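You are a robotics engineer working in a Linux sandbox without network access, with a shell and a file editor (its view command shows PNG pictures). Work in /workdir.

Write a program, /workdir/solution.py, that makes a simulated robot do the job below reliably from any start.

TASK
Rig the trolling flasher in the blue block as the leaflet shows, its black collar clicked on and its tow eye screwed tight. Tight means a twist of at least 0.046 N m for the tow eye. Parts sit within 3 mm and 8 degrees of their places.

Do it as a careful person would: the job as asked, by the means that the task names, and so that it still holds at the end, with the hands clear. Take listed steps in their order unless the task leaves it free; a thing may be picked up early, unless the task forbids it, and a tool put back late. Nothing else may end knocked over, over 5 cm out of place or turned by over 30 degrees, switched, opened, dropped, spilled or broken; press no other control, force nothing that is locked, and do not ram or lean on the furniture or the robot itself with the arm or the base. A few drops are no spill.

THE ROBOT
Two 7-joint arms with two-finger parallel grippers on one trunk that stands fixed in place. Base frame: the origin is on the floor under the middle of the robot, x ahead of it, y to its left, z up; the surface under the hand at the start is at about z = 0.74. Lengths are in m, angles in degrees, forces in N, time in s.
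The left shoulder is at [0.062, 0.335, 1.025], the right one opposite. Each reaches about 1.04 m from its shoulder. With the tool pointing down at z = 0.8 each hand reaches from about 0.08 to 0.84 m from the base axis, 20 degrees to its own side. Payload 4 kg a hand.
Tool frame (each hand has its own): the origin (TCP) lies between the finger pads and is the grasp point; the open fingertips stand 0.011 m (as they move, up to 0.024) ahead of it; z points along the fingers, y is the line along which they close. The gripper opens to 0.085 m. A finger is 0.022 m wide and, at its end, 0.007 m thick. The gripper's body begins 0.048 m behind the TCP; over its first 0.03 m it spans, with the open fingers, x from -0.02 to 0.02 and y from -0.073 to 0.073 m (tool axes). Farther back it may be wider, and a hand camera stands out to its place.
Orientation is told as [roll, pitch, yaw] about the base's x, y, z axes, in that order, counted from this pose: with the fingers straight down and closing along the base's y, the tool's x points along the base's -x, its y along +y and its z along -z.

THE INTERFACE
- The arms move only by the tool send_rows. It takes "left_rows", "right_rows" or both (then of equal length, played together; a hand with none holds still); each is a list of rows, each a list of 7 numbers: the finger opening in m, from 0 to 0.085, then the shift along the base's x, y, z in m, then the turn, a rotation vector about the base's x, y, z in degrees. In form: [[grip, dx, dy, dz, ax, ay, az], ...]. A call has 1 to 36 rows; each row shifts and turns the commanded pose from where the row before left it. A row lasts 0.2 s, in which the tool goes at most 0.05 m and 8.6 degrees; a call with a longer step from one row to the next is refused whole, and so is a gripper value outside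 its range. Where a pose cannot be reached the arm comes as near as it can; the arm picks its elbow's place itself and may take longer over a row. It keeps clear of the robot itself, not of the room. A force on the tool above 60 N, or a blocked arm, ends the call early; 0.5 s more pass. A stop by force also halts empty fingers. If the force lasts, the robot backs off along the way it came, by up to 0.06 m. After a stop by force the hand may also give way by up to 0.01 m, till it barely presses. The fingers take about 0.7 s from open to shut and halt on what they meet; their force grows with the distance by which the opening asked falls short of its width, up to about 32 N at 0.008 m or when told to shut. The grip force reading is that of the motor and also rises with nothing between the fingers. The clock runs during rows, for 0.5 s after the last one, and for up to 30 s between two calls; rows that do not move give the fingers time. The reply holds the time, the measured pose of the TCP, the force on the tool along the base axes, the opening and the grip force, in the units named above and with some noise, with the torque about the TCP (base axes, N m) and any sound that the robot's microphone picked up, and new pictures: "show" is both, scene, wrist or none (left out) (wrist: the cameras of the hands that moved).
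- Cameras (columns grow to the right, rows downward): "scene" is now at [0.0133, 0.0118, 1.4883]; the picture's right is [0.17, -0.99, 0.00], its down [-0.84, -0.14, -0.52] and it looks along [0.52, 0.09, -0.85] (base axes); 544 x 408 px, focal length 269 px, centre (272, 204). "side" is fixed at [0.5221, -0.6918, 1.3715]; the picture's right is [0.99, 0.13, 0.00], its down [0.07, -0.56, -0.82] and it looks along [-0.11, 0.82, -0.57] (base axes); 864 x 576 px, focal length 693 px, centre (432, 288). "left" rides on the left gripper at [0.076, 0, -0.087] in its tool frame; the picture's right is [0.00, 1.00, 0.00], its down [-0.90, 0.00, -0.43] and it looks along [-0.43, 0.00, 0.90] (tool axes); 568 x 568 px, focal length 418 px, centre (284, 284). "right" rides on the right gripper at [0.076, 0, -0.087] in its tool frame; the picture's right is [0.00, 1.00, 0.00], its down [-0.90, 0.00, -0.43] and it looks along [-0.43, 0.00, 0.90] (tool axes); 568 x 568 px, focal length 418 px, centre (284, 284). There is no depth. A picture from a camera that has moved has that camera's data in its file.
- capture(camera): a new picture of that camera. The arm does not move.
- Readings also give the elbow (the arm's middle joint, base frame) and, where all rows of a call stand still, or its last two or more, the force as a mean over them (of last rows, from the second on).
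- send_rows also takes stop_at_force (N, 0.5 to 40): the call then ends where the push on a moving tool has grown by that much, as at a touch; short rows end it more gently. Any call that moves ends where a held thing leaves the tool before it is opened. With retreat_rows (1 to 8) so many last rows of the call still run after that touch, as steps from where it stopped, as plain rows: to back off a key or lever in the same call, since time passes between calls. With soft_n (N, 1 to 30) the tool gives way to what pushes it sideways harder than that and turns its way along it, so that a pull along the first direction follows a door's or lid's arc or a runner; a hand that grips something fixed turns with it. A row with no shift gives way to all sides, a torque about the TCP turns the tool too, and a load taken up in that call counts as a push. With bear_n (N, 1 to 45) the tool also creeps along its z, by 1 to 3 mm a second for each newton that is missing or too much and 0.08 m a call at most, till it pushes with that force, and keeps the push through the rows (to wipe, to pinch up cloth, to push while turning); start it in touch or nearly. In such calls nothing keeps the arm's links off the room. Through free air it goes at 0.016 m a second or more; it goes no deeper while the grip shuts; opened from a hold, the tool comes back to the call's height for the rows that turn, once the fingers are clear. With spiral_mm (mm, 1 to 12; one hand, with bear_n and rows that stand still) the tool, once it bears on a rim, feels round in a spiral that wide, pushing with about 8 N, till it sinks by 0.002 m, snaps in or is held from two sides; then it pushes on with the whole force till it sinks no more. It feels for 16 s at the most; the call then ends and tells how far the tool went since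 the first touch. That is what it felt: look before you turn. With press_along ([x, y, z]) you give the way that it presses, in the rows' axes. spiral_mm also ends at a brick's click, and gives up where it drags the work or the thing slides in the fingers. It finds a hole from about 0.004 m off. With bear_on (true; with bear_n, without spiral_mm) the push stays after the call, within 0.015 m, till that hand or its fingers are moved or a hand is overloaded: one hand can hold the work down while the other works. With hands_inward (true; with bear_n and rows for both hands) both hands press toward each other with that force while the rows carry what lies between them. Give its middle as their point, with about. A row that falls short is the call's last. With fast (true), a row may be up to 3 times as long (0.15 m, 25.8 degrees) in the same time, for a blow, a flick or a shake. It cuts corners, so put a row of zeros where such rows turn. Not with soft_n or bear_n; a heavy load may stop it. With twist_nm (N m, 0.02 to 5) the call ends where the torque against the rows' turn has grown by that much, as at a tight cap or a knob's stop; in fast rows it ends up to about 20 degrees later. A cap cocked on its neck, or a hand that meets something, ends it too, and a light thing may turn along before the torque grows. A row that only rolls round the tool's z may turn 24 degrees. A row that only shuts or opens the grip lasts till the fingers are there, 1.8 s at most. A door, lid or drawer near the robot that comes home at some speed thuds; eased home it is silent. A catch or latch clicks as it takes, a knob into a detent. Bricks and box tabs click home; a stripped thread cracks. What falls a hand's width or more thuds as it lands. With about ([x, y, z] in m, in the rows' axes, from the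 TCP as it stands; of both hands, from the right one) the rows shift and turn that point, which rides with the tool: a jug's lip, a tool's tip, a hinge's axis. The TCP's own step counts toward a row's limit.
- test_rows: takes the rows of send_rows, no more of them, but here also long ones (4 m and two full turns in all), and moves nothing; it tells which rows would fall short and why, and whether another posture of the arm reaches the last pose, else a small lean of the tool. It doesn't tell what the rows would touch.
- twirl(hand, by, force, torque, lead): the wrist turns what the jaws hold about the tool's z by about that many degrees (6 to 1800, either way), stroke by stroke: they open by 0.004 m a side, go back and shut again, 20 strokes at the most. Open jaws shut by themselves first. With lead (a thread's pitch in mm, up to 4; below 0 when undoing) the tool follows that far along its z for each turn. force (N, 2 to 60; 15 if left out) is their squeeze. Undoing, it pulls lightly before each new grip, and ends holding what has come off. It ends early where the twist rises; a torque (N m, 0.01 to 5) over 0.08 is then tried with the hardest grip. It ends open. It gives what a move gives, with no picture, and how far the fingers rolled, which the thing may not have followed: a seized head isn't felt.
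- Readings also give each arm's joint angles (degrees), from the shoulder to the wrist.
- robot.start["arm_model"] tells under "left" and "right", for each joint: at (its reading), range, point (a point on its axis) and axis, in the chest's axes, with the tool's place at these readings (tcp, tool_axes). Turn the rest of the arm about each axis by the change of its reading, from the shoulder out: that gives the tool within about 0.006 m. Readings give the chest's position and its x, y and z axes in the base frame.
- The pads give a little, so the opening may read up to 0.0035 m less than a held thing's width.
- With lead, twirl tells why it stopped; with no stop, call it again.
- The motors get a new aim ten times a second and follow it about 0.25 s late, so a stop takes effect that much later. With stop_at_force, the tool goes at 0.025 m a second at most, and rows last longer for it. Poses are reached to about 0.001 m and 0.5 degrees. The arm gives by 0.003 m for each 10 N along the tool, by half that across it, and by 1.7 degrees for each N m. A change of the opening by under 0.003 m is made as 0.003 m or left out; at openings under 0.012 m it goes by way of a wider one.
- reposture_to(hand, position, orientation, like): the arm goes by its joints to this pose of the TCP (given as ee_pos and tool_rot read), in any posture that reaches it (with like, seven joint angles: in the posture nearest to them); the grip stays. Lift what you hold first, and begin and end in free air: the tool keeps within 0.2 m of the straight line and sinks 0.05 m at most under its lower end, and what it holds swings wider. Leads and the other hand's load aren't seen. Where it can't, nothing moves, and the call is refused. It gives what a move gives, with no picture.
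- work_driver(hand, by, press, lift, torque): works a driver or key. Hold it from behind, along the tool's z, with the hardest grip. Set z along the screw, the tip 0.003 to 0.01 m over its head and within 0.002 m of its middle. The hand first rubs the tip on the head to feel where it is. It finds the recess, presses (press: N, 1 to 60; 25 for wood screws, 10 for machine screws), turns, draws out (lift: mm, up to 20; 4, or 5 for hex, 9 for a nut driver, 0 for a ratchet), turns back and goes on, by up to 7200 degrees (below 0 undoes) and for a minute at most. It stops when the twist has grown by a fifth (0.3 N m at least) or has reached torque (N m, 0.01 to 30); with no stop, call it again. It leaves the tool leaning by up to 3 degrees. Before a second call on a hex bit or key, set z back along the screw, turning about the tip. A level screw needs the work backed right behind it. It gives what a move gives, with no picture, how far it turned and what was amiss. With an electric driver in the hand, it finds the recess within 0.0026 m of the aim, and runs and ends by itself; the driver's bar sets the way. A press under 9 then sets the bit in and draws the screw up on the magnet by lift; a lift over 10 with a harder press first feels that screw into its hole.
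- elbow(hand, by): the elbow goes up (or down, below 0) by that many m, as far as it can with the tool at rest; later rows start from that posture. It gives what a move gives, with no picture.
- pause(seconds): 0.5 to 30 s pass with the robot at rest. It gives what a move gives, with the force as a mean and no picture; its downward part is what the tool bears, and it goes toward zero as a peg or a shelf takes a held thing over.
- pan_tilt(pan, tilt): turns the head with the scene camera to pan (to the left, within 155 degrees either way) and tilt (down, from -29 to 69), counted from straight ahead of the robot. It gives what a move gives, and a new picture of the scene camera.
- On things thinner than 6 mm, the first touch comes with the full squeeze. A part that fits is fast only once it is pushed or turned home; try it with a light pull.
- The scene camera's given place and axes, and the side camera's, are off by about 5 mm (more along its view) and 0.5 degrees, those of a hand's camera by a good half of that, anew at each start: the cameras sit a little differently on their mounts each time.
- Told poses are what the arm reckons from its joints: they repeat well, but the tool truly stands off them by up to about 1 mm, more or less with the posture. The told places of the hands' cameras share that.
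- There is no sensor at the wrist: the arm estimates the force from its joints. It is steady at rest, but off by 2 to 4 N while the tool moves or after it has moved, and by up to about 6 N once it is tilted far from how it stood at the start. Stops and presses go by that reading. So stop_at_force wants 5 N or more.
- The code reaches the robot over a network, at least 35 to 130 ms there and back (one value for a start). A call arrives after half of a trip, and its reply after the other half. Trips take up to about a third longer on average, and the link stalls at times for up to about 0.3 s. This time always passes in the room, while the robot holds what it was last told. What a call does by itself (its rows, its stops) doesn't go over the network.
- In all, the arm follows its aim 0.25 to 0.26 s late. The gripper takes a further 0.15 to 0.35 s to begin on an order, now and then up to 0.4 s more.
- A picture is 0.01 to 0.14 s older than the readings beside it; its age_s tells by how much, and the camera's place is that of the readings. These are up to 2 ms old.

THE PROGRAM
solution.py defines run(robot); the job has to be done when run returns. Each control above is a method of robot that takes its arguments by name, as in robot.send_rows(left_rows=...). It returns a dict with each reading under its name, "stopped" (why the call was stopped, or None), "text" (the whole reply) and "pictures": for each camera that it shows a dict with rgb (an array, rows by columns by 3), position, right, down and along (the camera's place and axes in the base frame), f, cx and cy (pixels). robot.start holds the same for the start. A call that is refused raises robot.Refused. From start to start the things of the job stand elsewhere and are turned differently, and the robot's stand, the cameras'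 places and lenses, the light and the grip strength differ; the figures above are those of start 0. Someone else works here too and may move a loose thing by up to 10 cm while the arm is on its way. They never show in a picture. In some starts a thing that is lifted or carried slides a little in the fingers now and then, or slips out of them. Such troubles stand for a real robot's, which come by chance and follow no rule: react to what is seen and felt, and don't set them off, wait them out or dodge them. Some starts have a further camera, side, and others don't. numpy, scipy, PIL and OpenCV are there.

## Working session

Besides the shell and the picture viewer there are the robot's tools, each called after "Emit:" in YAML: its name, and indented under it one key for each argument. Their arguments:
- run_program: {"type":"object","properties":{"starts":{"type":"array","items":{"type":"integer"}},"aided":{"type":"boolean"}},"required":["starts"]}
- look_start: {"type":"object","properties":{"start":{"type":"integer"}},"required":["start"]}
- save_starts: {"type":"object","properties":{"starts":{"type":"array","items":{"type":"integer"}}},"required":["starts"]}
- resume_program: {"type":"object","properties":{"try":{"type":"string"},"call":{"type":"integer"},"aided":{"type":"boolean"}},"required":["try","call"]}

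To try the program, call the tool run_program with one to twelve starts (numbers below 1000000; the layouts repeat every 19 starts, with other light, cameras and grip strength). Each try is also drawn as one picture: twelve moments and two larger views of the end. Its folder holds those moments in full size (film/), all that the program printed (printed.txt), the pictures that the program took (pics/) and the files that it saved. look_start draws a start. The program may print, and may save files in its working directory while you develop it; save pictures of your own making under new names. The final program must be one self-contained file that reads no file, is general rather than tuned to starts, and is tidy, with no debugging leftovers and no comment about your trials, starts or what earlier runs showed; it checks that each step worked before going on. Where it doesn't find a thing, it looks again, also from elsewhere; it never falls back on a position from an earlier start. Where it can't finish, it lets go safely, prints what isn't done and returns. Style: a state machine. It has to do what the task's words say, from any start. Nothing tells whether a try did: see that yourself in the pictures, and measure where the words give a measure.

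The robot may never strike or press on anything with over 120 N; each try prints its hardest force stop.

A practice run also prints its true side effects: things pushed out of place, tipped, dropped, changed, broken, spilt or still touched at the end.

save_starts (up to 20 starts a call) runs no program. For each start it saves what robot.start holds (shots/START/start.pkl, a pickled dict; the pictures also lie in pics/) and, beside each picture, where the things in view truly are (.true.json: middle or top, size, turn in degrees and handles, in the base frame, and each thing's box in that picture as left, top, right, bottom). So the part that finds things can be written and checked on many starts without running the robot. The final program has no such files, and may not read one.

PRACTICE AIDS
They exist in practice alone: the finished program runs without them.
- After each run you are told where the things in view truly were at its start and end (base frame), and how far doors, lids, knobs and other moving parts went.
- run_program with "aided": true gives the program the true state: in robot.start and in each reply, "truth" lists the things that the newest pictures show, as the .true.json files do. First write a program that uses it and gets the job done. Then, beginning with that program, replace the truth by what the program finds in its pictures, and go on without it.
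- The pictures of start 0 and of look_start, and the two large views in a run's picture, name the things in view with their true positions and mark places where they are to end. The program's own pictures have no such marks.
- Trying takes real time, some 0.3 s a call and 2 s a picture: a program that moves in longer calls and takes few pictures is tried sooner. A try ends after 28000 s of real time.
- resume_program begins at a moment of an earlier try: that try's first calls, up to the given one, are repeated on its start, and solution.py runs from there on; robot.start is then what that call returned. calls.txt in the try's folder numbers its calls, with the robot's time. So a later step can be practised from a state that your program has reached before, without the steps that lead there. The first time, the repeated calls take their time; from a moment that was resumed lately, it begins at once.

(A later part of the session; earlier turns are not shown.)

```bash
cd /workdir; sed -n 520,1113p src/g_job.py | head -330
```

```text
        """Slides a part toward a place where it can be taken; if there is no way, takes its neighbour away."""
        part, barred = self.part, []
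        if not part.flat or self.bench.inset(part.middle) < 3 * MM - OVERHANG:
            self.useless.append(part.middle)
        chart = Chart(self.bench, part, self.bench.cloud(part), self.arms)
        while len(barred) < 8 and (state := self.destination(chart, barred)) is not None:
            route = chart.route(state)
            note("route", part, None, len(route), [])
            for moves in self.stretches([chart.move(each) for each in route]):
                for arm, opening, path in itertools.islice(self.fingertips_on(chart, moves), 8):
                    arm.set_grip(opening, rest=3)
                    if self.go(arm, path[0].shifted(UP * 0.03), path):
                        self.arm = arm
                        self.lead(path)
                        part.pose, part.measured = self.bench.settled(part.shape, moves[-1] @ part.pose), False
                        return self.approach
            barred.append(route[0])
        near = [thing for thing in self.bench.loose
                if thing is not part and not thing.kind.perch and norm(thing.middle - part.middle) < 0.17]
        if not near:
            raise Trouble("there is no way to slide the %s" % part.kind.name)
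        self.part, self.useless = min(near, key=lambda thing: norm(thing.middle - part.middle)), []
        return self.approach

    def lead(self, path):
        """Sets the fingertips down at the start of a path and leads them along it under a light push."""
        arm = self.arm
        arm.settle(path[0].shifted(UP * 0.008))
        arm.slide(-UP * 0.022, step=0.0012, stop_at_force=6)
        log(arm, "touch", path[0])
        arm.press(8, -UP)
        for first in range(1, len(path), 5):
            poses = [Pose(at_height(pose.p, arm.aim.p[2]), pose.R) for pose in path[first:first + 5]]
            arm.press(8, -UP, *poses, rest=0, turn_step=1.7)
            log(arm, "led", poses[-1])
        arm.slide(UP * 0.012, step=0.0015)
        arm.slide(UP * 0.02, step=0.005)

    # ------------------------------------------------------------ the shaft

    def ways_to_block(self, arm, held):
        """For either way round of the tab, the tool's poses: two to look from, at the slot, in it, and drawn back."""
        goals = [self.block.pose @ Pose(UP * BLOCK.height, spin(angle)) @ held.inverse() for angle in (0, 180)]
        for goal in sorted(goals, key=lambda pose: self.strain(arm, pose)):
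            looks = [goal.shifted(UP * 0.025 + way * goal.R[:, 1]) for way in (0.045, -0.045)]
            yield *looks, goal, goal.shifted(-UP * TAB_DEPTH), goal.shifted(self.way_out(goal) + UP * 0.007)

    def stand_shaft(self):
        """Puts the shaft's tab into the block's slot."""
        arm, block = self.arm, self.block
        for first, second, goal, *rest in self.ways_to_block(arm, arm.held):
            if self.go(arm, first, [second, goal, *rest]):
                break
        else:
            return self.lay_aside()
        views, prior = [arm.look(), arm.look(second)], block.pose
        rough = best_move(BLOCK, prior, views, shifts(*LEVEL * 0.005))
        block.pose = fit(BLOCK, rough, views, [0.003, 0.003, 0.0002], [0.01, 0.01, 2])[0]
        note("block", block, prior, 0, views)
        goal, mouth = block.pose @ prior.inverse() @ goal, block.pose.p[2] + BLOCK.height
        arm.move(goal.shifted(UP * 0.015), step=0.02)
        for along, across in ((0, 0), (1.5, 0), (-1.5, 0), (0, 1.2), (0, -1.2), (3, 0), (-3, 0), (0, 2.4), (0, -2.4)):
            arm.settle(goal.shifted(block.pose.R @ [along * MM, across * MM, 0.004]), arm.held.p)
            depth = self.work_tab_in(mouth)
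            if depth > TAB_DEPTH - 0.003:
                self.let_go(Pose(block.pose(UP * (BLOCK.height - TAB_DEPTH)), block.pose.R))
                self.shaft, self.felt = self.part, True
                return self.draw_back
            arm.slide(UP * (depth + 0.006), step=0.005)
        raise Trouble("the shaft does not go into the block")

    def work_tab_in(self, mouth):
        """Lowers the tab; where it sticks in the slot, twists it to and fro under a push. Tells how deep it has got."""
        arm = self.arm
        depth, twist = mouth - self.lower(TAB_DEPTH + 0.008, force=8)[2], 0
        log(arm, "in %.1f" % (depth / MM))
        for angle in (0, 2, -2, 4, -4, 7, -7, 0):
            if not -1 * MM < depth < TAB_DEPTH - 0.003:
                break
            foot = arm.pose(arm.held.p)
            arm.press(12 if depth < 0.005 else 20, -UP, swung(arm.aim, foot, angle - twist))
            depth, twist = mouth - arm.pose(arm.held.p)[2], angle
            log(arm, "twisted %d: %.1f" % (angle, depth / MM))
        if depth > TAB_DEPTH - 0.003:
            arm.press(15, -UP)
            log(arm, "home %.1f" % ((mouth - arm.pose(arm.held.p)[2]) / MM))
        return depth

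    def measure_shaft(self, views):
        """Measures the shaft's lean from the sides of its bare upper stretch."""
        height, last = self.stack_height(), self.rig[-1]
        pieces = [Rod(max(height / MM + 1, 150), SHAFT.height / MM - 0.5)]
        if SHAFT.height - height < 0.04:
            pieces += last.shape.raised(height - last.shape.height)
        bare = Shape(*pieces)
        upright = Pose(self.shaft.pose.p, self.block.pose.R)
        pivot = UP * TAB_DEPTH / 2
        rough = best_move(bare, upright, views, np.c_[np.zeros((2, 3)), LEVEL * np.radians(2.6)], pivot)
        pose, share = fit(bare, rough, views, 0.0001, [1.5, 1.5, 0.01], reaches=(2, 2), pivot=pivot)
        note("shaft", Thing(Kind("rod", bare, "", 0, 223, 0), pose), upright, share, views)
        if share < 0.45:
            raise Trouble("the shaft's tip is not to be seen")
        self.shaft.pose = Pose(upright.p, pose.R)

    def stack_height(self, count=None):
        """How far up the shaft the parts on it reach, or the first of them."""
        return 25 * MM + sum(thing.kind.rise for thing in self.rig[1:count])

    def on_axis(self, thing):
        """Where a rigged thing sits if the shaft stands plumb."""
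        height = self.stack_height(self.rig.index(thing)) - thing.kind.sink
        return Pose(self.shaft.pose.p + UP * height, spin(thing.pose.yaw))

    def on_shaft(self, height, az):
        """The tool pose that has the held part's foot at a height on the shaft, with the camera side toward az."""
        held, shaft = self.arm.held, self.shaft.pose
        axis = -UP if self.part.shape is EYE else held.axis
        R = hand(az, upright_tilt(axis))
        return pinching(shaft(UP * height), swing(R @ axis, shaft.axis) @ R, held.p)

    def lower_on_shaft(self, height, **options):
        """Lowers the held part along the shaft toward a height, and tells how far above that it has stopped."""
        shaft, arm = self.shaft.pose, self.arm
        foot = self.lower(shaft.local(arm.pose(arm.held.p))[2] - height, -shaft.axis, **options)
        log(arm, "lowered to %.1f: %.1f short" % (height / MM, (shaft.local(foot)[2] - height) / MM))
        return shaft.local(foot)[2] - height

    # ------------------------------------------------------------ parts that go on the shaft

    def looks_at_tip(self, az):
        """Two poses from which the camera sees the shaft's tip beside the held part."""
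        over = self.on_shaft(SHAFT.height + 0.014, az)
        back = -np.sign(hand_angles(over.R)[1] - 5) * heading(az)
        reach = max(0.045, norm(self.part.shape.corners[:, :2]).max() + 0.02)
        if back @ heading(az) > 0:
            reach = 0.015
        return [over.shifted(reach * back + way * heading(az + 90)) for way in (0.045, -0.045)]

    def can_thread(self):
        """Whether the hand clears the shaft and the parts on it, as the part now sits in the fingers."""
        tilt = upright_tilt(self.arm.held.axis)
        return 44 < tilt < 70 or -42 < tilt < -26

    def sides(self, seat):
        """From where the hand can come to the shaft, the best first; after a trouble, rather from another side."""
        arm = self.arm
        cloud, boxes = self.bench.cloud(self.part, *self.rig), hand_boxes(spread_for(arm.width))
        square, options = self.block.pose.yaw - (self.on_shaft(seat, 0) @ arm.held).yaw, []
        for angle in range(0, 360, 10):
            az = square + angle
            low, looks = self.on_shaft(seat, az), self.looks_at_tip(az)
            away = low.shifted(self.way_out(low) + UP * 0.02)
            gap = min(self.bench.room(pose, boxes, cloud) for pose in (low, away))
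            if gap > 3 * MM:
                cost = self.effort(arm, low) + max(self.strain(arm, pose) for pose in looks)
                cost += max(0, 0.02 - gap) / 0.003
                cost += {STAR: 12, CARRIER: 4}.get(self.part.shape, 0) * (angle % 90 > 0)
                cost += 5 * (self.troubles > 0 and self.side is not None and abs(wrap(az - self.side)) < 25)
                poses = looks[0].shifted(UP * 0.02), *looks, self.on_shaft(SHAFT.height, az), low, away
                options.append((cost, az, poses))
        for _, az, poses in sorted(options, key=lambda option: option[0]):
            if self.reaches(arm, *poses):
                yield az, poses[1:]

    def way_out(self, pose):
        """The level step that takes open fingers off the shaft."""
        return -0.06 * unit(pose.axis * [1, 1, 0])

    def thread(self):
        """Puts the held part over the shaft's tip."""
        arm = self.arm
        top, seat, self.felt = SHAFT.height, self.seat_height(), False
        for self.side, poses in itertools.islice(self.sides(seat), 8 * self.can_thread()):
            if self.go(arm, poses[0], poses[1:]):
                break
        else:
            return self.lay_aside()
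        views = [arm.look(), arm.look(poses[1])]
        self.measure_shaft(views)
        self.check_hold(views)
        if not self.can_thread():
            return self.lay_aside()
        arm.move(self.on_shaft(top + 0.014, self.side), step=0.02)
        arm.settle(self.on_shaft(top + 0.004, self.side), arm.held.p)
        log(arm, "settled", self.on_shaft(top + 0.004, self.side))
        arm.heard = ""
        entry = min(0.014, top - seat - 0.002)
        if self.lower_on_shaft(top - entry, force=8) > max(entry - 0.005, 0.002):
            raise Trouble("the %s does not go over the shaft" % self.part.kind.name)
        return self.seat

    def seat(self):
        """Lowers the part onto the one below and lets go. If it slips, it slides there by itself."""
        arm, part = self.arm, self.part
        try:
            self.descend(self.seat_height())
            if part.shape is COLLAR:
                self.push_till_click()
        except Trouble:
            if arm.load:
                raise
        self.let_go(Pose(self.shaft.pose(UP * self.seat_height()), (arm.pose @ arm.held).R))
        return self.press_collar if part.shape is COLLAR and not self.clicked else self.draw_back

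    def seat_height(self):
        return self.stack_height() - self.part.kind.sink

    def descend(self, seat):
        """The star and the collar have to find the bush's boss on their way down, the hood the tips of the leaves.

        The other parts slide the last bit by themselves if the fingers meet the rig first.
        """
        arm, shape = self.arm, self.part.shape
        wide_bore, near = shape in (STAR, COLLAR), {COLLAR: 0.0045, STAR: 0.006, HOOD: 0.003}.get(shape, 0.02)
        if SHAFT.height - seat > 0.035:
            self.lower_on_shaft(seat + 0.018, step=0.005, force=10)
        for offset in np.r_[np.zeros((1, 3)), circle(4) * 1.2 * MM]:
            if wide_bore:
                arm.settle(self.on_shaft(seat + 0.013, self.side).shifted(offset), arm.held.p)
            else:
                arm.slide(offset)
            above = self.lower_on_shaft(seat - 0.005, step=0.0012, force=6) - 0.005
            if above < near:
                self.felt = -0.003 < above < 0.0045
                return
            arm.slide(UP * 0.008 - offset * (not wide_bore), step=0.004)
        raise Trouble("the %s does not go down to its place" % self.part.kind.name)

    def push_till_click(self):
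        arm = self.arm
        for force in (18, 30, 45):
            arm.heard = ""
            try:
                arm.press(force, -self.shaft.pose.axis, rest=8)
            finally:
                self.clicked = "snap" in arm.heard or "click" in arm.heard
            log(arm, "pushed %d" % force)
            if self.clicked:
                return

    def press_collar(self):
        """Presses the collar down with the fingertips, one on each side of the bush's boss, till it clicks."""
        arm, gap = self.arm, 0.017
        corner = np.array([-PAD_HALF, 0, fingertip(gap)])
        arm.slide(UP * 0.018, step=0.008)
        arm.grip = gap
        for back in (1.0, 3.0, -1.0):
            spot = self.part.pose(UP * COLLAR.height) - back * MM * heading(self.side)
            pose = pinching(spot, hand(self.side, THREAD_TILT), corner)
            arm.move(pose.shifted(UP * 0.02), step=0.01)
            arm.settle(pose.shifted(UP * 0.012), corner, rise=6 * MM)
            arm.slide(-UP * 0.015, step=0.0012, stop_at_force=8)
            log(arm, "touch", pose)
            self.push_till_click()
            arm.slide(UP * 0.012, step=0.005)
            if self.clicked:
                break
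        return self.draw_back

    def draw_back(self):
        """Takes the fingers off the shaft and looks whether the part is in its place."""
        arm, part = self.arm, self.part
        lifted = arm.aim.shifted(UP * 0.015)
        arm.move(lifted, step=0.008)
        arm.grip = max(arm.grip, 0.04)
        view = arm.look(lifted.shifted(self.way_out(lifted) + UP * 0.01), step=0.02)
        seen = presence(part, view, self.bench.board)
        note("rigged", part, None, seen, [view])
        return self.count_in() if seen > PLAIN or self.felt else self.check_shaft

    def check_shaft(self):
        """Looks whether a part that has slipped over the shaft has come down to its place."""
        arm, part = self.arm, self.part
        part.pose = Pose(self.shaft.pose(UP * self.seat_height()), self.block.pose.R)
        pose = Pose(part.pose.p + UP * 0.035 - 0.06 * heading(self.side), hand(self.side, THREAD_TILT))
        arm.set_grip(0.06, rest=3)
        self.travel(arm, pose)
        view = arm.look()
        angles = range(0, 90, 8) if part.shape in (STAR, CARRIER) else (0,)
        turns = [Thing(part.kind, part.pose @ Pose(R=spin(angle))) for angle in angles]
        rated = [(presence(each, view, self.bench.board), each.pose) for each in turns]
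        seen, part.pose = max(rated, key=lambda each: each[0])
        note("checked", part, None, seen, [view])
        if seen < PLAIN:
            self.bench.forget(part)
            return self.survey
        return self.press_collar if part.shape is COLLAR and not self.clicked else self.count_in()

    # ------------------------------------------------------------ the leaves

    def leaf_seat(self, slot, turned=0.0):
        return self.rigged(CARRIER)[0].pose @ Pose(R=spin(90 * slot + turned)) @ Pose(LEAF_SEAT)

    def place_rotor(self, pose):
        self.rigged(CARRIER)[0].pose = pose
        for leaf in self.rigged(LEAF):
            leaf.pose = self.leaf_seat(leaf.slot)

    def measure_spinner(self, thing, views):
        """The pose of the star or the carrier, which turn freely on the shaft."""
        shape, prior, fits = thing.shape, self.on_axis(thing), []
        for angle in range(-45, 45, 5):
            rough = best_move(shape, prior @ Pose(R=spin(angle)), views, shifts(*LEVEL * 0.005))
            fits.append(fit(shape, rough, views, [0.002, 0.002, 0.0012], [0.5, 0.5, 5], (4, 3, 2, 2)))
        note("rotor", Thing(thing.kind, max(fits, key=lambda each: each[1])[0]), thing.pose, max(each[1] for each in fits), views)
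        return max(fits, key=lambda each: each[1])[0]

    def askew(self, thing):
        return wrap(thing.pose.yaw - self.block.pose.yaw, 90)

    def over_slot(self, slot, turned=0.0):
        """The tool poses in which the held leaf is brought to a slot, the last with the leaf in its seat."""
        seat = self.leaf_seat(slot, turned)
        goal = seat @ self.arm.held.inverse()
        return [goal.shifted(UP * 0.03 + seat.R @ [0.015, 0.02, 0]), goal.shifted(UP * 0.028), goal]

    def empty_slots(self):
        return set(range(4)) - {leaf.slot for leaf in self.rigged(LEAF)}

    def slot_leaf(self):
        """Stands the held leaf in a slot of the carrier, with its jagged edge inward."""
        arm, part, empty = self.arm, self.part, self.empty_slots()
        for slot in sorted(empty, key=lambda slot: self.strain(arm, self.over_slot(slot)[1])):
            poses = self.over_slot(slot)
            if self.go(arm, poses[0], poses[1:]):
                break
        else:
            raise Trouble("no slot for the leaf is within reach")
        self.place_rotor(self.measure_spinner(self.rigged(CARRIER)[0], [arm.look(), arm.look(poses[1])]))
        if not self.sink_leaf(self.leaf_seat(slot)):
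```

```bash
cd /workdir; cat src/f_grasp.py; cat src/d_world.py
```

```text
# ---------------------------------------------------------------- ways to take a part

TILTS = np.arange(-38, 63, 4.0)  # at which the hand can work close over the board
# Holds that serve only to move a part: the hand's tilt, and how many mm off the middle of the pads the part sits.
ODD_HOLDS = ((0, 0), (0, 7), (0, -7), (0, 8.5), (0, -8.5), (25, -6), (25, -9), (38, -9), (-25, 9), (-36, 8))


def spread_for(width):
    """The opening with which the fingers go round a part."""
    return min(OPEN, width + 0.012)


def landing(kind, held, width):
    """How best to let a held part go over a level floor: its cost, the tool's pose and whether the part will stand."""
    leans = np.array([lean(hand(0, tilt) @ held.axis) for tilt in TILTS])
    stands = leans.min() < kind.rock
    misses = leans if stands else abs(leans - kind.lying)
    corners, options = box_corners(hand_boxes(spread_for(width))), []
    for tilt, miss in zip(TILTS, misses):
        if miss < (kind.rock if stands else misses.min() + 10):
            pose = kind.shape.resting(hand(0, tilt) @ held.R, np.zeros(3), 0.0) @ held.inverse()
            drop = max(0.0, -pose(corners)[:, 2].min())
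            cost = drop / MM + 4 * (miss / max(kind.rock, 5)) ** 2
            options.append((cost, pose.shifted(UP * (drop + 0.3 * MM)), stands))
    return min(options, key=lambda option: option[0])


class Grasp:
    """A way to take a thing: the hand's axes and a spot in the thing's frame, and the point between the pads for it.

    With a final one the thing can go straight to its place; else it is set down first.
    """

    def __init__(self, pose, axes, spot, pinch, width, cost=0.0, final=True):
        self.pose, self.spot, self.width, self.cost, self.final = pose, spot, width, cost, final
        self.tool, self.pinch, self.opening = pinching(spot, axes, pinch), pinch, spread_for(width)

    @property
    def way_off(self):
        """The direction from which the fingers come, and in which they lift the thing."""
        closing = self.pose.R @ self.tool.R[:, 1]
        return self.pose.axis if lean(self.pose.axis) < 42 else unit(UP - closing * closing[2])


def grasps_of(part, floor):
    if part.shape is SHAFT:
        return shaft_grasps(part)
    if part.shape is LEAF and part.fallen:
        return leaf_grasps(part)
    return standing_grasps(part) if part.stands else lying_grasps(part, floor)


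def shaft_grasps(part):
    """Ways to take the lying shaft: near its tab and deep in the fingers, as far as what is under it allows."""
    kind, down = part.kind, azimuth(-part.pose.R[2])
    holds, dips = kind.hold + np.array([0, -10, 15, 35, 60, 90]) * MM, np.array([11, 7, 5, 3.8, 2.8]) * MM
    for axes, bother in ((hand(down, kind.tilt), 0), (hand(down + 180, -40), 8)):
        tilt = hand_angles(part.pose.R @ axes)[1]
        for hold, dip in itertools.product(holds, dips):
            cost = bother + (kind.dip - dip) / MM + abs(hold - kind.hold) / 0.008
            yield Grasp(part.pose, axes, UP * hold, pinch_point(kind.width, dip, tilt), kind.width, cost)


def standing_grasps(part):
    """Ways to take a part that stands. A carrier that leans swings in the grip, so it has to be stood up first."""
    kind, spot = part.kind, UP * part.kind.hold
    steady = part.shape is not CARRIER or lean(part.pose.axis) < 10
    for angle in kind.spins:
        pinch = pinch_point(kind.width, kind.dip, kind.tilt)
        yield Grasp(part.pose, hand(angle, kind.tilt), spot, pinch, kind.width, 0, steady)
        for tilt, x in ODD_HOLDS if not kind.perch else ():
            pinch = pinch_point(kind.width, kind.dip, tilt, x * MM)
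            yield Grasp(part.pose, hand(angle, tilt), spot, pinch, kind.width, 14 + abs(x) / 7, False)


def leaf_grasps(part):
    """Ways to take a fallen leaf: by its faces if it is steep, else across its widest part, if there is air below."""
    by_faces = [(z, 0, cover, 1.2) for z in (70, 55, 40, 25, 10) for cover in (8, 3)]
    by_rim = [(40, x, cover, 31) for x in (0, 4, -4, 7.5, -7.5) for cover in (9, 6.5, 4.5)]
    for angle, tilt in itertools.product((0, 90, 180, 270), range(-180, 180, 8)):
        axes = hand(angle, tilt)
        _, closing, fingers = part.pose.R[2] @ axes
        if abs(closing) >= 0.72 or fingers >= -0.5:
            continue
        for z, x, cover, width in np.array(by_rim if angle % 180 else by_faces) * MM:
            cost = 10 + 8 * (1 + fingers) + (9 * MM - cover + abs(x) / 3) / MM + max(0, abs(tilt) - 66) / 20
            grasp = Grasp(part.pose, axes, UP * z, np.array([x, 0, fingertip(width) - cover]), width, cost, False)
            if grasp.tool.local(LEAF.corners)[:, 2].min() > fingertip(width) - 0.05:
                yield grasp


def lying_grasps(part, floor):
    """Ways to take a part that has fallen over: across its axis, by its ends or, if nothing else fits, askew."""
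    kind = part.kind
    for pose in part.ends():
        toward = azimuth(pose.axis)
        ways = [(az, UP * kind.hold, kind.width)
                for az in toward + np.arange(0, 360, 180 if lean(pose.axis) < 160 else 30)]
        if kind.reversible:
            ways.append((toward + 90, kind.shape.middle, kind.shape.height))
        for az, spot, width in ways:
            dip = min(pose(spot)[2] - floor - 0.7 * MM, 10 * MM)
            for tilt in (58, 52, 40, 28, 16, 8, 0, -8, -16, -24, -31, -38):
                for x in (-7, -3.5, 0, 3.5, 7) + (-8.5, 8.5) * (tilt == 0):
                    pinch = pinch_point(width, dip, tilt, x * MM)
                    cover = fingertip(width) - pinch[2]
                    if cover < 2.5 * MM:
                        continue
                    cost = max(0, 4 * MM - cover) / MM + abs(x) / 14
                    grasp = Grasp(pose, pose.R.T @ hand(az, tilt), spot, pinch, width, cost)
                    held = grasp.tool.inverse()
                    on_shaft = upright_tilt(held.axis)
                    threads = kind.shape in (BEAD, KEEL, TUBE, CONE) and (50 < on_shaft < 67 or -39 < on_shaft < -30)
                    if threads and abs(held.axis[1]) < 0.1:
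                        tips = np.array([[side, 0, fingertip(width)] for side in (-PAD_HALF, PAD_HALF)])
                        hang = -grasp.tool(tips)[:, 2].min()
                        grasp.cost += 2 * (on_shaft < 0) + max(0, hang) / 0.004
                    else:
                        cost, _, stands = landing(kind, held, width)
                        grasp.cost, grasp.final = grasp.cost + cost + (6 if stands else 20), False
                    yield grasp
    for az, (tilt, x) in itertools.product(range(0, 360, 15), ODD_HOLDS + ((52, -7),)):
        across = (part.cloud - part.middle) @ heading(az + 90)
        spot = part.middle + heading(az + 90) * (across.max() + across.min()) / 2
        pinch = pinch_point(np.ptp(across), spot[2] - floor - 0.7 * MM, tilt, x * MM)
        yield Grasp(part.pose, part.pose.R.T @ hand(az, tilt), part.pose.local(spot), pinch, np.ptp(across), 45, False)


# ---------------------------------------------------------------- the kit and the bench

WALLS = np.array([0.42, 0.57])  # how far behind and left of the board's middle the arms may go
APRON = 0.048  # how far the table reaches out from under the board's near edge
THREAD_TILT = 52


class Kind:
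    """A sort of part. It is gripped where it is width wide, at height hold; the pads reach dip below that.

    On the shaft it sinks over the part below and takes up rise. Let go with a lean under rock, it falls on its foot;
    knocked over, it leans by lying. Its stand holds it at height perch over the board. A fit of sure finds it.
    """

    def __init__(self, name, shape, colour, width=0, hold=0, dip=0, rise=None, sink=0, spins=range(0, 360, 15),
                 tilt=THREAD_TILT, rock=24, lying=90, perch=0, sure=0.45):
        self.name, self.shape, self.colour, self.spins, self.tilt = name, shape, colour, spins, tilt
        self.width, self.hold, self.dip, self.sink, self.perch = np.array([width, hold, dip, sink, perch]) * MM
        self.rise = shape.height - self.sink if rise is None else rise * MM
        self.rock, self.lying, self.sure = rock, lying, sure
        self.unlike = colour if colour in ("red", "green", "orange", "blue") else "foreign"
        self.reversible = shape in (BEAD, KEEL, COLLAR, TUBE)


# In the order in which they are looked for: the plainest first.
KINDS = {kind.name: kind for kind in [
    Kind("leaflet", LEAFLET, "paper", sure=0.3),
    Kind("block", BLOCK, "blue"),
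    Kind("leaf hood", HOOD, "orange", 15.6, 14.5, 4.6, sink=5.4, rock=42),
    Kind("leaf carrier", CARRIER, "orange", 15, 28, 6, rock=40),
    Kind("red bead", BEAD, "red", 13, 5, 4.3),
    Kind("green bead", BEAD, "green", 13, 5, 4.3, sure=0.57),
    Kind("disc star", STAR, "grey", 61, 0.6, 6, rise=1.2, spins=(0, 90, 180, 270), perch=21),
    Kind("shaft", SHAFT, "grey", 4, 46, 11, tilt=58, rock=0, perch=8.3),
    Kind("star bush", BUSH, "white", 26, 4.5, 3.7, rise=8.2, rock=40, lying=121),
    Kind("collar", COLLAR, "black", 26, 4.2, 3.2, rise=8.4, rock=42),
    Kind("keel weight", KEEL, "grey", 18, 8, 7),
    Kind("core tube", TUBE, "white", 11, 12, 9, rock=6),
    Kind("leaf", LEAF, "silver", 1.2, 70, 8, rise=0, spins=(0,), tilt=-8, rock=0, perch=6, sure=0.32),
    Kind("tow eye", EYE, "brass", 12.8, 7, 4, tilt=0),
    Kind("nose cone", CONE, "grey", 20, 3.6, 2.9, rock=34, lying=121)]}


class Body:
    def __init__(self, shape, pose):
        self.shape, self.pose = shape, pose

    @property
    def middle(self):
        return self.pose(self.shape.middle)

    @property
    def cloud(self):
        return self.pose(self.shape.cloud)


class Thing(Body):
    def __init__(self, kind, pose, fallen=False):
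        super().__init__(kind.shape, pose)
        self.kind, self.fallen, self.slot, self.measured = kind, fallen, None, False

    @property
    def perched(self):
        return self.kind.perch > 0 and not self.fallen

    @property
    def stands(self):
        return self.shape is SHAFT or lean(self.pose.axis) < 42

    @property
    def flat(self):
        """Whether it is a leaf or the star, and has fallen."""
        return self.fallen and self.shape in (LEAF, STAR)

    def ends(self):
        """Its pose, and the one with the other end up if that is all the same."""
        return [self.pose, reversed_pose(self.shape, self.pose)][:1 + self.kind.reversible]


def reversed_pose(shape, pose):
    return pose @ Pose(UP * shape.height, np.diag([1.0, -1.0, -1.0]))


def box_gaps(boxes, points):
    """Least distance from points to boxes; below zero inside."""
    if not len(points):
        return 1.0
    q = np.maximum(boxes[:, None, 0] - points, points - boxes[:, None, 1])
    return (norm(np.maximum(q, 0)) + np.minimum(q.max(2), 0)).min()


def box_corners(boxes):
    choice = np.array([[i & 1, i & 2, i & 4] for i in range(8)]) > 0
    return np.where(choice, boxes[:, None, 1], boxes[:, None, 0]).reshape(-1, 3)


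class Bench:
    """The board on the table with the fixtures, the loose parts and the rig."""

    def __init__(self, board):
        self.board, self.half = board, BOARD.corners.max(0)[:2]
        self.fixtures, self.loose, self.rig = [], [], []
        self.rim = board(Sheet(np.array([[-1, -1], [1, -1], [1, 1], [-1, 1]]) * self.half / MM).edges(None)[0])

    def inset(self, points):
        """How far inside the board's edge points lie."""
        return (self.half - abs(self.board.local(points)[..., :2])).min(-1)

    def off_table(self, points):
        return self.board.local(points)[..., 0] < -self.half[0] - APRON

    def floor(self, points):
        return np.where(self.inset(points) > 0, BOARD_Z, TABLE_Z)

    def outward(self, point):
        """The way out over the board's nearest edge, in degrees."""
        local = self.board.local(point)[:2]
        return self.board.yaw + azimuth(local * (self.half - abs(local) <= self.inset(point)))

    def settled(self, shape, pose):
        """Where a part comes to rest after a slide: level on the board, or leaning off its edge."""
        middle, k = pose(shape.middle), (abs(pose.R[2]) + (np.ptp(shape.corners, axis=0) < 2 * MM)).argmax()
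        pose = shape.resting(swing(pose.R[:, k], UP * np.sign(pose.R[2, k])) @ pose.R, middle, BOARD_Z)
        edge = at_height(middle + self.inset(middle) * heading(self.outward(middle)), BOARD_Z)
        return pose if self.inset(middle) > 0 else Pose(edge, tipped(self.outward(middle), 19)) @ Pose(-edge) @ pose

    def rim_near(self, thing):
        """The board's edge, where it rises above a thing's foot."""
        return self.rim if self.floor(thing.middle) < BOARD_Z else self.rim[:0]

    def forget(self, thing):
        self.loose = [each for each in self.loose if each is not thing]

    def bodies(self, *but):
        return [body for body in self.fixtures + self.loose + self.rig if body not in but]

    def cloud(self, *but):
        return np.concatenate([body.cloud for body in self.bodies(*but)])

    def room(self, tool, boxes, cloud):
        """The gap between a hand and the nearest point of a cloud, up to 50 mm."""
        corners = tool(box_corners(boxes))
        near = np.all((cloud > corners.min(0) - 0.05) & (cloud < corners.max(0) + 0.05), axis=1)
        return min(0.05, box_gaps(boxes, tool.local(cloud[near])))

    def headroom(self, tool, boxes):
        """The gap between a hand and the board or table."""
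        corners = tool(box_corners(boxes))
        return min((corners[:, 2] - self.floor(corners)).min(), self.room(tool, boxes, self.rim))


def pinch_point(width, dip, tilt, x=None):
    """The point between the pads that the lowest corner of a tilted hand passes by dip; x may set it to one side."""
    sine, cosine = np.sin(np.radians(tilt)), np.cos(np.radians(tilt))
    if x is None:
        x = -max(0.0, PAD_HALF - dip / (abs(sine) + cosine)) * np.clip(tilt / 25, -1, 1)
    back = (dip - PAD_HALF * abs(sine) - x * sine) / cosine
    return np.array([x, 0, fingertip(width) - back])


def upright_tilt(axis):
    """The tilt of the hand that stands up an axis given in the tool frame."""
    return np.degrees(np.arctan2(axis[0], -axis[2]))


def pinching(point, R, pinch):
    """The tool pose with axes R that has its pinch point at point."""
    return Pose(point - R @ pinch, R)


def swung(pose, point, degrees):
    """A pose turned about the vertical through a point."""
    return Pose(point, spin(degrees)) @ Pose(-point) @ pose


def blend(a, b, share):
    return Pose(a.p + share * (b.p - a.p), turn(share * rotvec(b.R @ a.R.T)) @ a.R)


def spread(poses, step=0.015):
    """Poses at small steps along a path."""
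    dense = []
    for a, b in zip(poses, poses[1:]):
        count = int(max(norm(b.p - a.p), 0.15 * norm(rotvec(b.R @ a.R.T))) / step) + 1
        dense += [blend(a, b, k / count) for k in range(count)]
    return dense + [poses[-1]]
```

```bash
cd /workdir; cat dev/d32.py; cat dev/slog.py; cat mk.sh
```

```text
import builtins
def print(*a,**k):
    builtins.print(*a,**k)
    if 'file' not in k: say('!!',*a)
def run(robot):
    robot=Counted(robot)
    if RESUME:
        robot.n=int(RESUME[-7:-3]);job,state=load_state(RESUME,robot);job.get_bearings=state
    else: job=Rigger(robot)
    try: job.run()
    except SystemExit: pass
    except Exception:
        import traceback;print(traceback.format_exc()[-900:])

LIMIT=1000
def now(self): return max(a.reply['t'] for a in self.arms)
def is_due(self,thing): return thing.kind.name==self.todo[0]
def advance(self,why):
    print('EXPERIMENT',self.todo[0],why,'t',now(self));self.todo=self.todo[1:];self.dropped=False
    self.troubles=self.handlings=0;self.misleading=[];self.useless=[];self.trails={}
def next_part(self):
    if not hasattr(self,'todo'):
        self.rng=np.random.default_rng(int(abs(self.bench.board.p[0])*1e6));self.dropped=False
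        self.todo=['leaf','disc star','leaf','leaf','leaf'] if self.rng.random()<.6 else ['disc star','leaf','leaf','leaf','leaf']
        self.shaft=Thing(KINDS['shaft'],self.block.pose)
    if self.troubles>=4:
        k=self.todo[0];advance(self,'GIVEN UP');self.todo=[x for x in self.todo if x!=k]
    if not self.todo or now(self)>LIMIT and not self.dropped or now(self)>LIMIT+250: return self.finish
    due=sorted([t for t in self.bench.loose if self.is_due(t)],key=lambda t:(t.perched,-self.from_block(t.middle)))
    if not due or self.dropped and len(due)<ORDER.count(self.todo[0]): raise Trouble('not to be seen')
    if self.dropped and due[0].perched: advance(self,'fell back');return self.next_part
    self.part=due[0]
    return self.approach
def place(self):
    if not (self.grasp.final and self.is_due(self.part)): return self.lay_aside()
    arm=self.arm
    note('held',Thing(self.part.kind,arm.held),None,0,[arm.look().in_hand()])
    if self.dropped:
        advance(self,'RECOVERED')
        if not self.todo or not self.is_due(self.part) or now(self)>LIMIT: return self.give_back
    r=self.rng.uniform
    off=[r(-.1,.025),r(.02,.17),0] if self.part.shape is LEAF else [r(-.09,.02),r(-.13,-.03),0]
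    self.leave(arm);self.go(arm,arm.aim.shifted(off))
    self.dropped=True;print('DROP',self.part.kind.name,np.round(off,3),'t',now(self))
    arm.load=None
    arm.set_grip(arm.width+.008,rest=3);arm.slide(UP*.02,step=.01);arm.set_grip(0,rest=3)
    arm.lost=arm.pose@arm.held
    raise Trouble('dropped on purpose')
def give_back(self):
    st=self.put_back()
    if st==self.set_down: self.set_down()
    self.part.fallen=self.part.fallen and st==self.set_down
    return self.next_part
Rigger.place=place;Rigger.next_part=next_part;Rigger.is_due=is_due;Rigger.give_back=give_back
_ck=checkpoint
def checkpoint(job,state):
    _ck(job,state)
    if now(job)>LIMIT+400: raise SystemExit
LIMIT=850
_init=Chart.__init__;FORCE=[0,0]
def init(self,bench,part,cloud,arms):
    _init(self,bench,part,cloud,arms)
    if FORCE[0] and part.flat:
        FORCE[0]=0;print('FORCED DRAG')
        self.tolls=self.tolls[0],np.where(norm(self.shifts)<.055,np.inf,self.tolls[1]);self.turning_sides=lambda:[];self.spots=self.spots[1:]
Chart.__init__=init
_place=Rigger.place
def place2(self):
    try: return _place(self)
    except Trouble:
        FORCE[1]+=1;FORCE[0]=FORCE[1]%2;raise
Rigger.place=place2
import sys,re
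for st in sys.argv[2:]:
    print('=====',st);last=''
    for l in open('/workdir/runs/%s_start%s/log.txt'%(sys.argv[1],st)):
        l=l.rstrip()
        m=re.match(r'#(\d+) located (.*?) \[(.*?)\] lean (\S+) yaw (\S+) d \[(.*?)\] rot \[(.*?)\] share (\S+)(?: TRUE err \[(.*?)\] tilt (\S+) yaw (\S+))?',l)
        if m:
            f=lambda s,k=1:' '.join('%.0f'%(float(x)*k) for x in (s or '').split())
            print(' L%s %s [%s] %s/%s d[%s] r[%s] %s T[%s]%s/%s'%(m[1],m[2][:4],f(m[3],1000),f(m[4]),f(m[5]),f(m[6]),f(m[7]),m[8][:4],f(m[9]),m[10],f(m[11])));continue
        m=re.match(r'\s+(touch|led|shut|in \S+|set down|back) (.) t (\S+) \[(.*?)\] \[(.*?)\] F \[(.*?)\] o (\S+)',l)
        if m: print('    %s %s %s [%s] (%s) F[%s] o%.0f%s'%(m[1],m[2],m[3].split('.')[0],' '.join('%.0f'%(float(x)*1000) for x in m[4].split()),' '.join(m[5].split()),' '.join('%.0f'%float(x) for x in m[6].split(',')),float(m[7])*1000,' STOP' if 'held' in l else ''));continue
        if l.startswith('!!'): print(l[:80])
#!/bin/bash
# usage: mk.sh [UNTIL] [RESUME file]
cd /workdir
(cat src/*.py dev/dbg.py; echo "UNTIL=${1:-99};RESUME='${2:+/workdir/$2}'"; cat ${DRIVE:-dev/drive.py}) > solution.py
python3 -c "exec(open('/workdir/solution.py').read())"
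```

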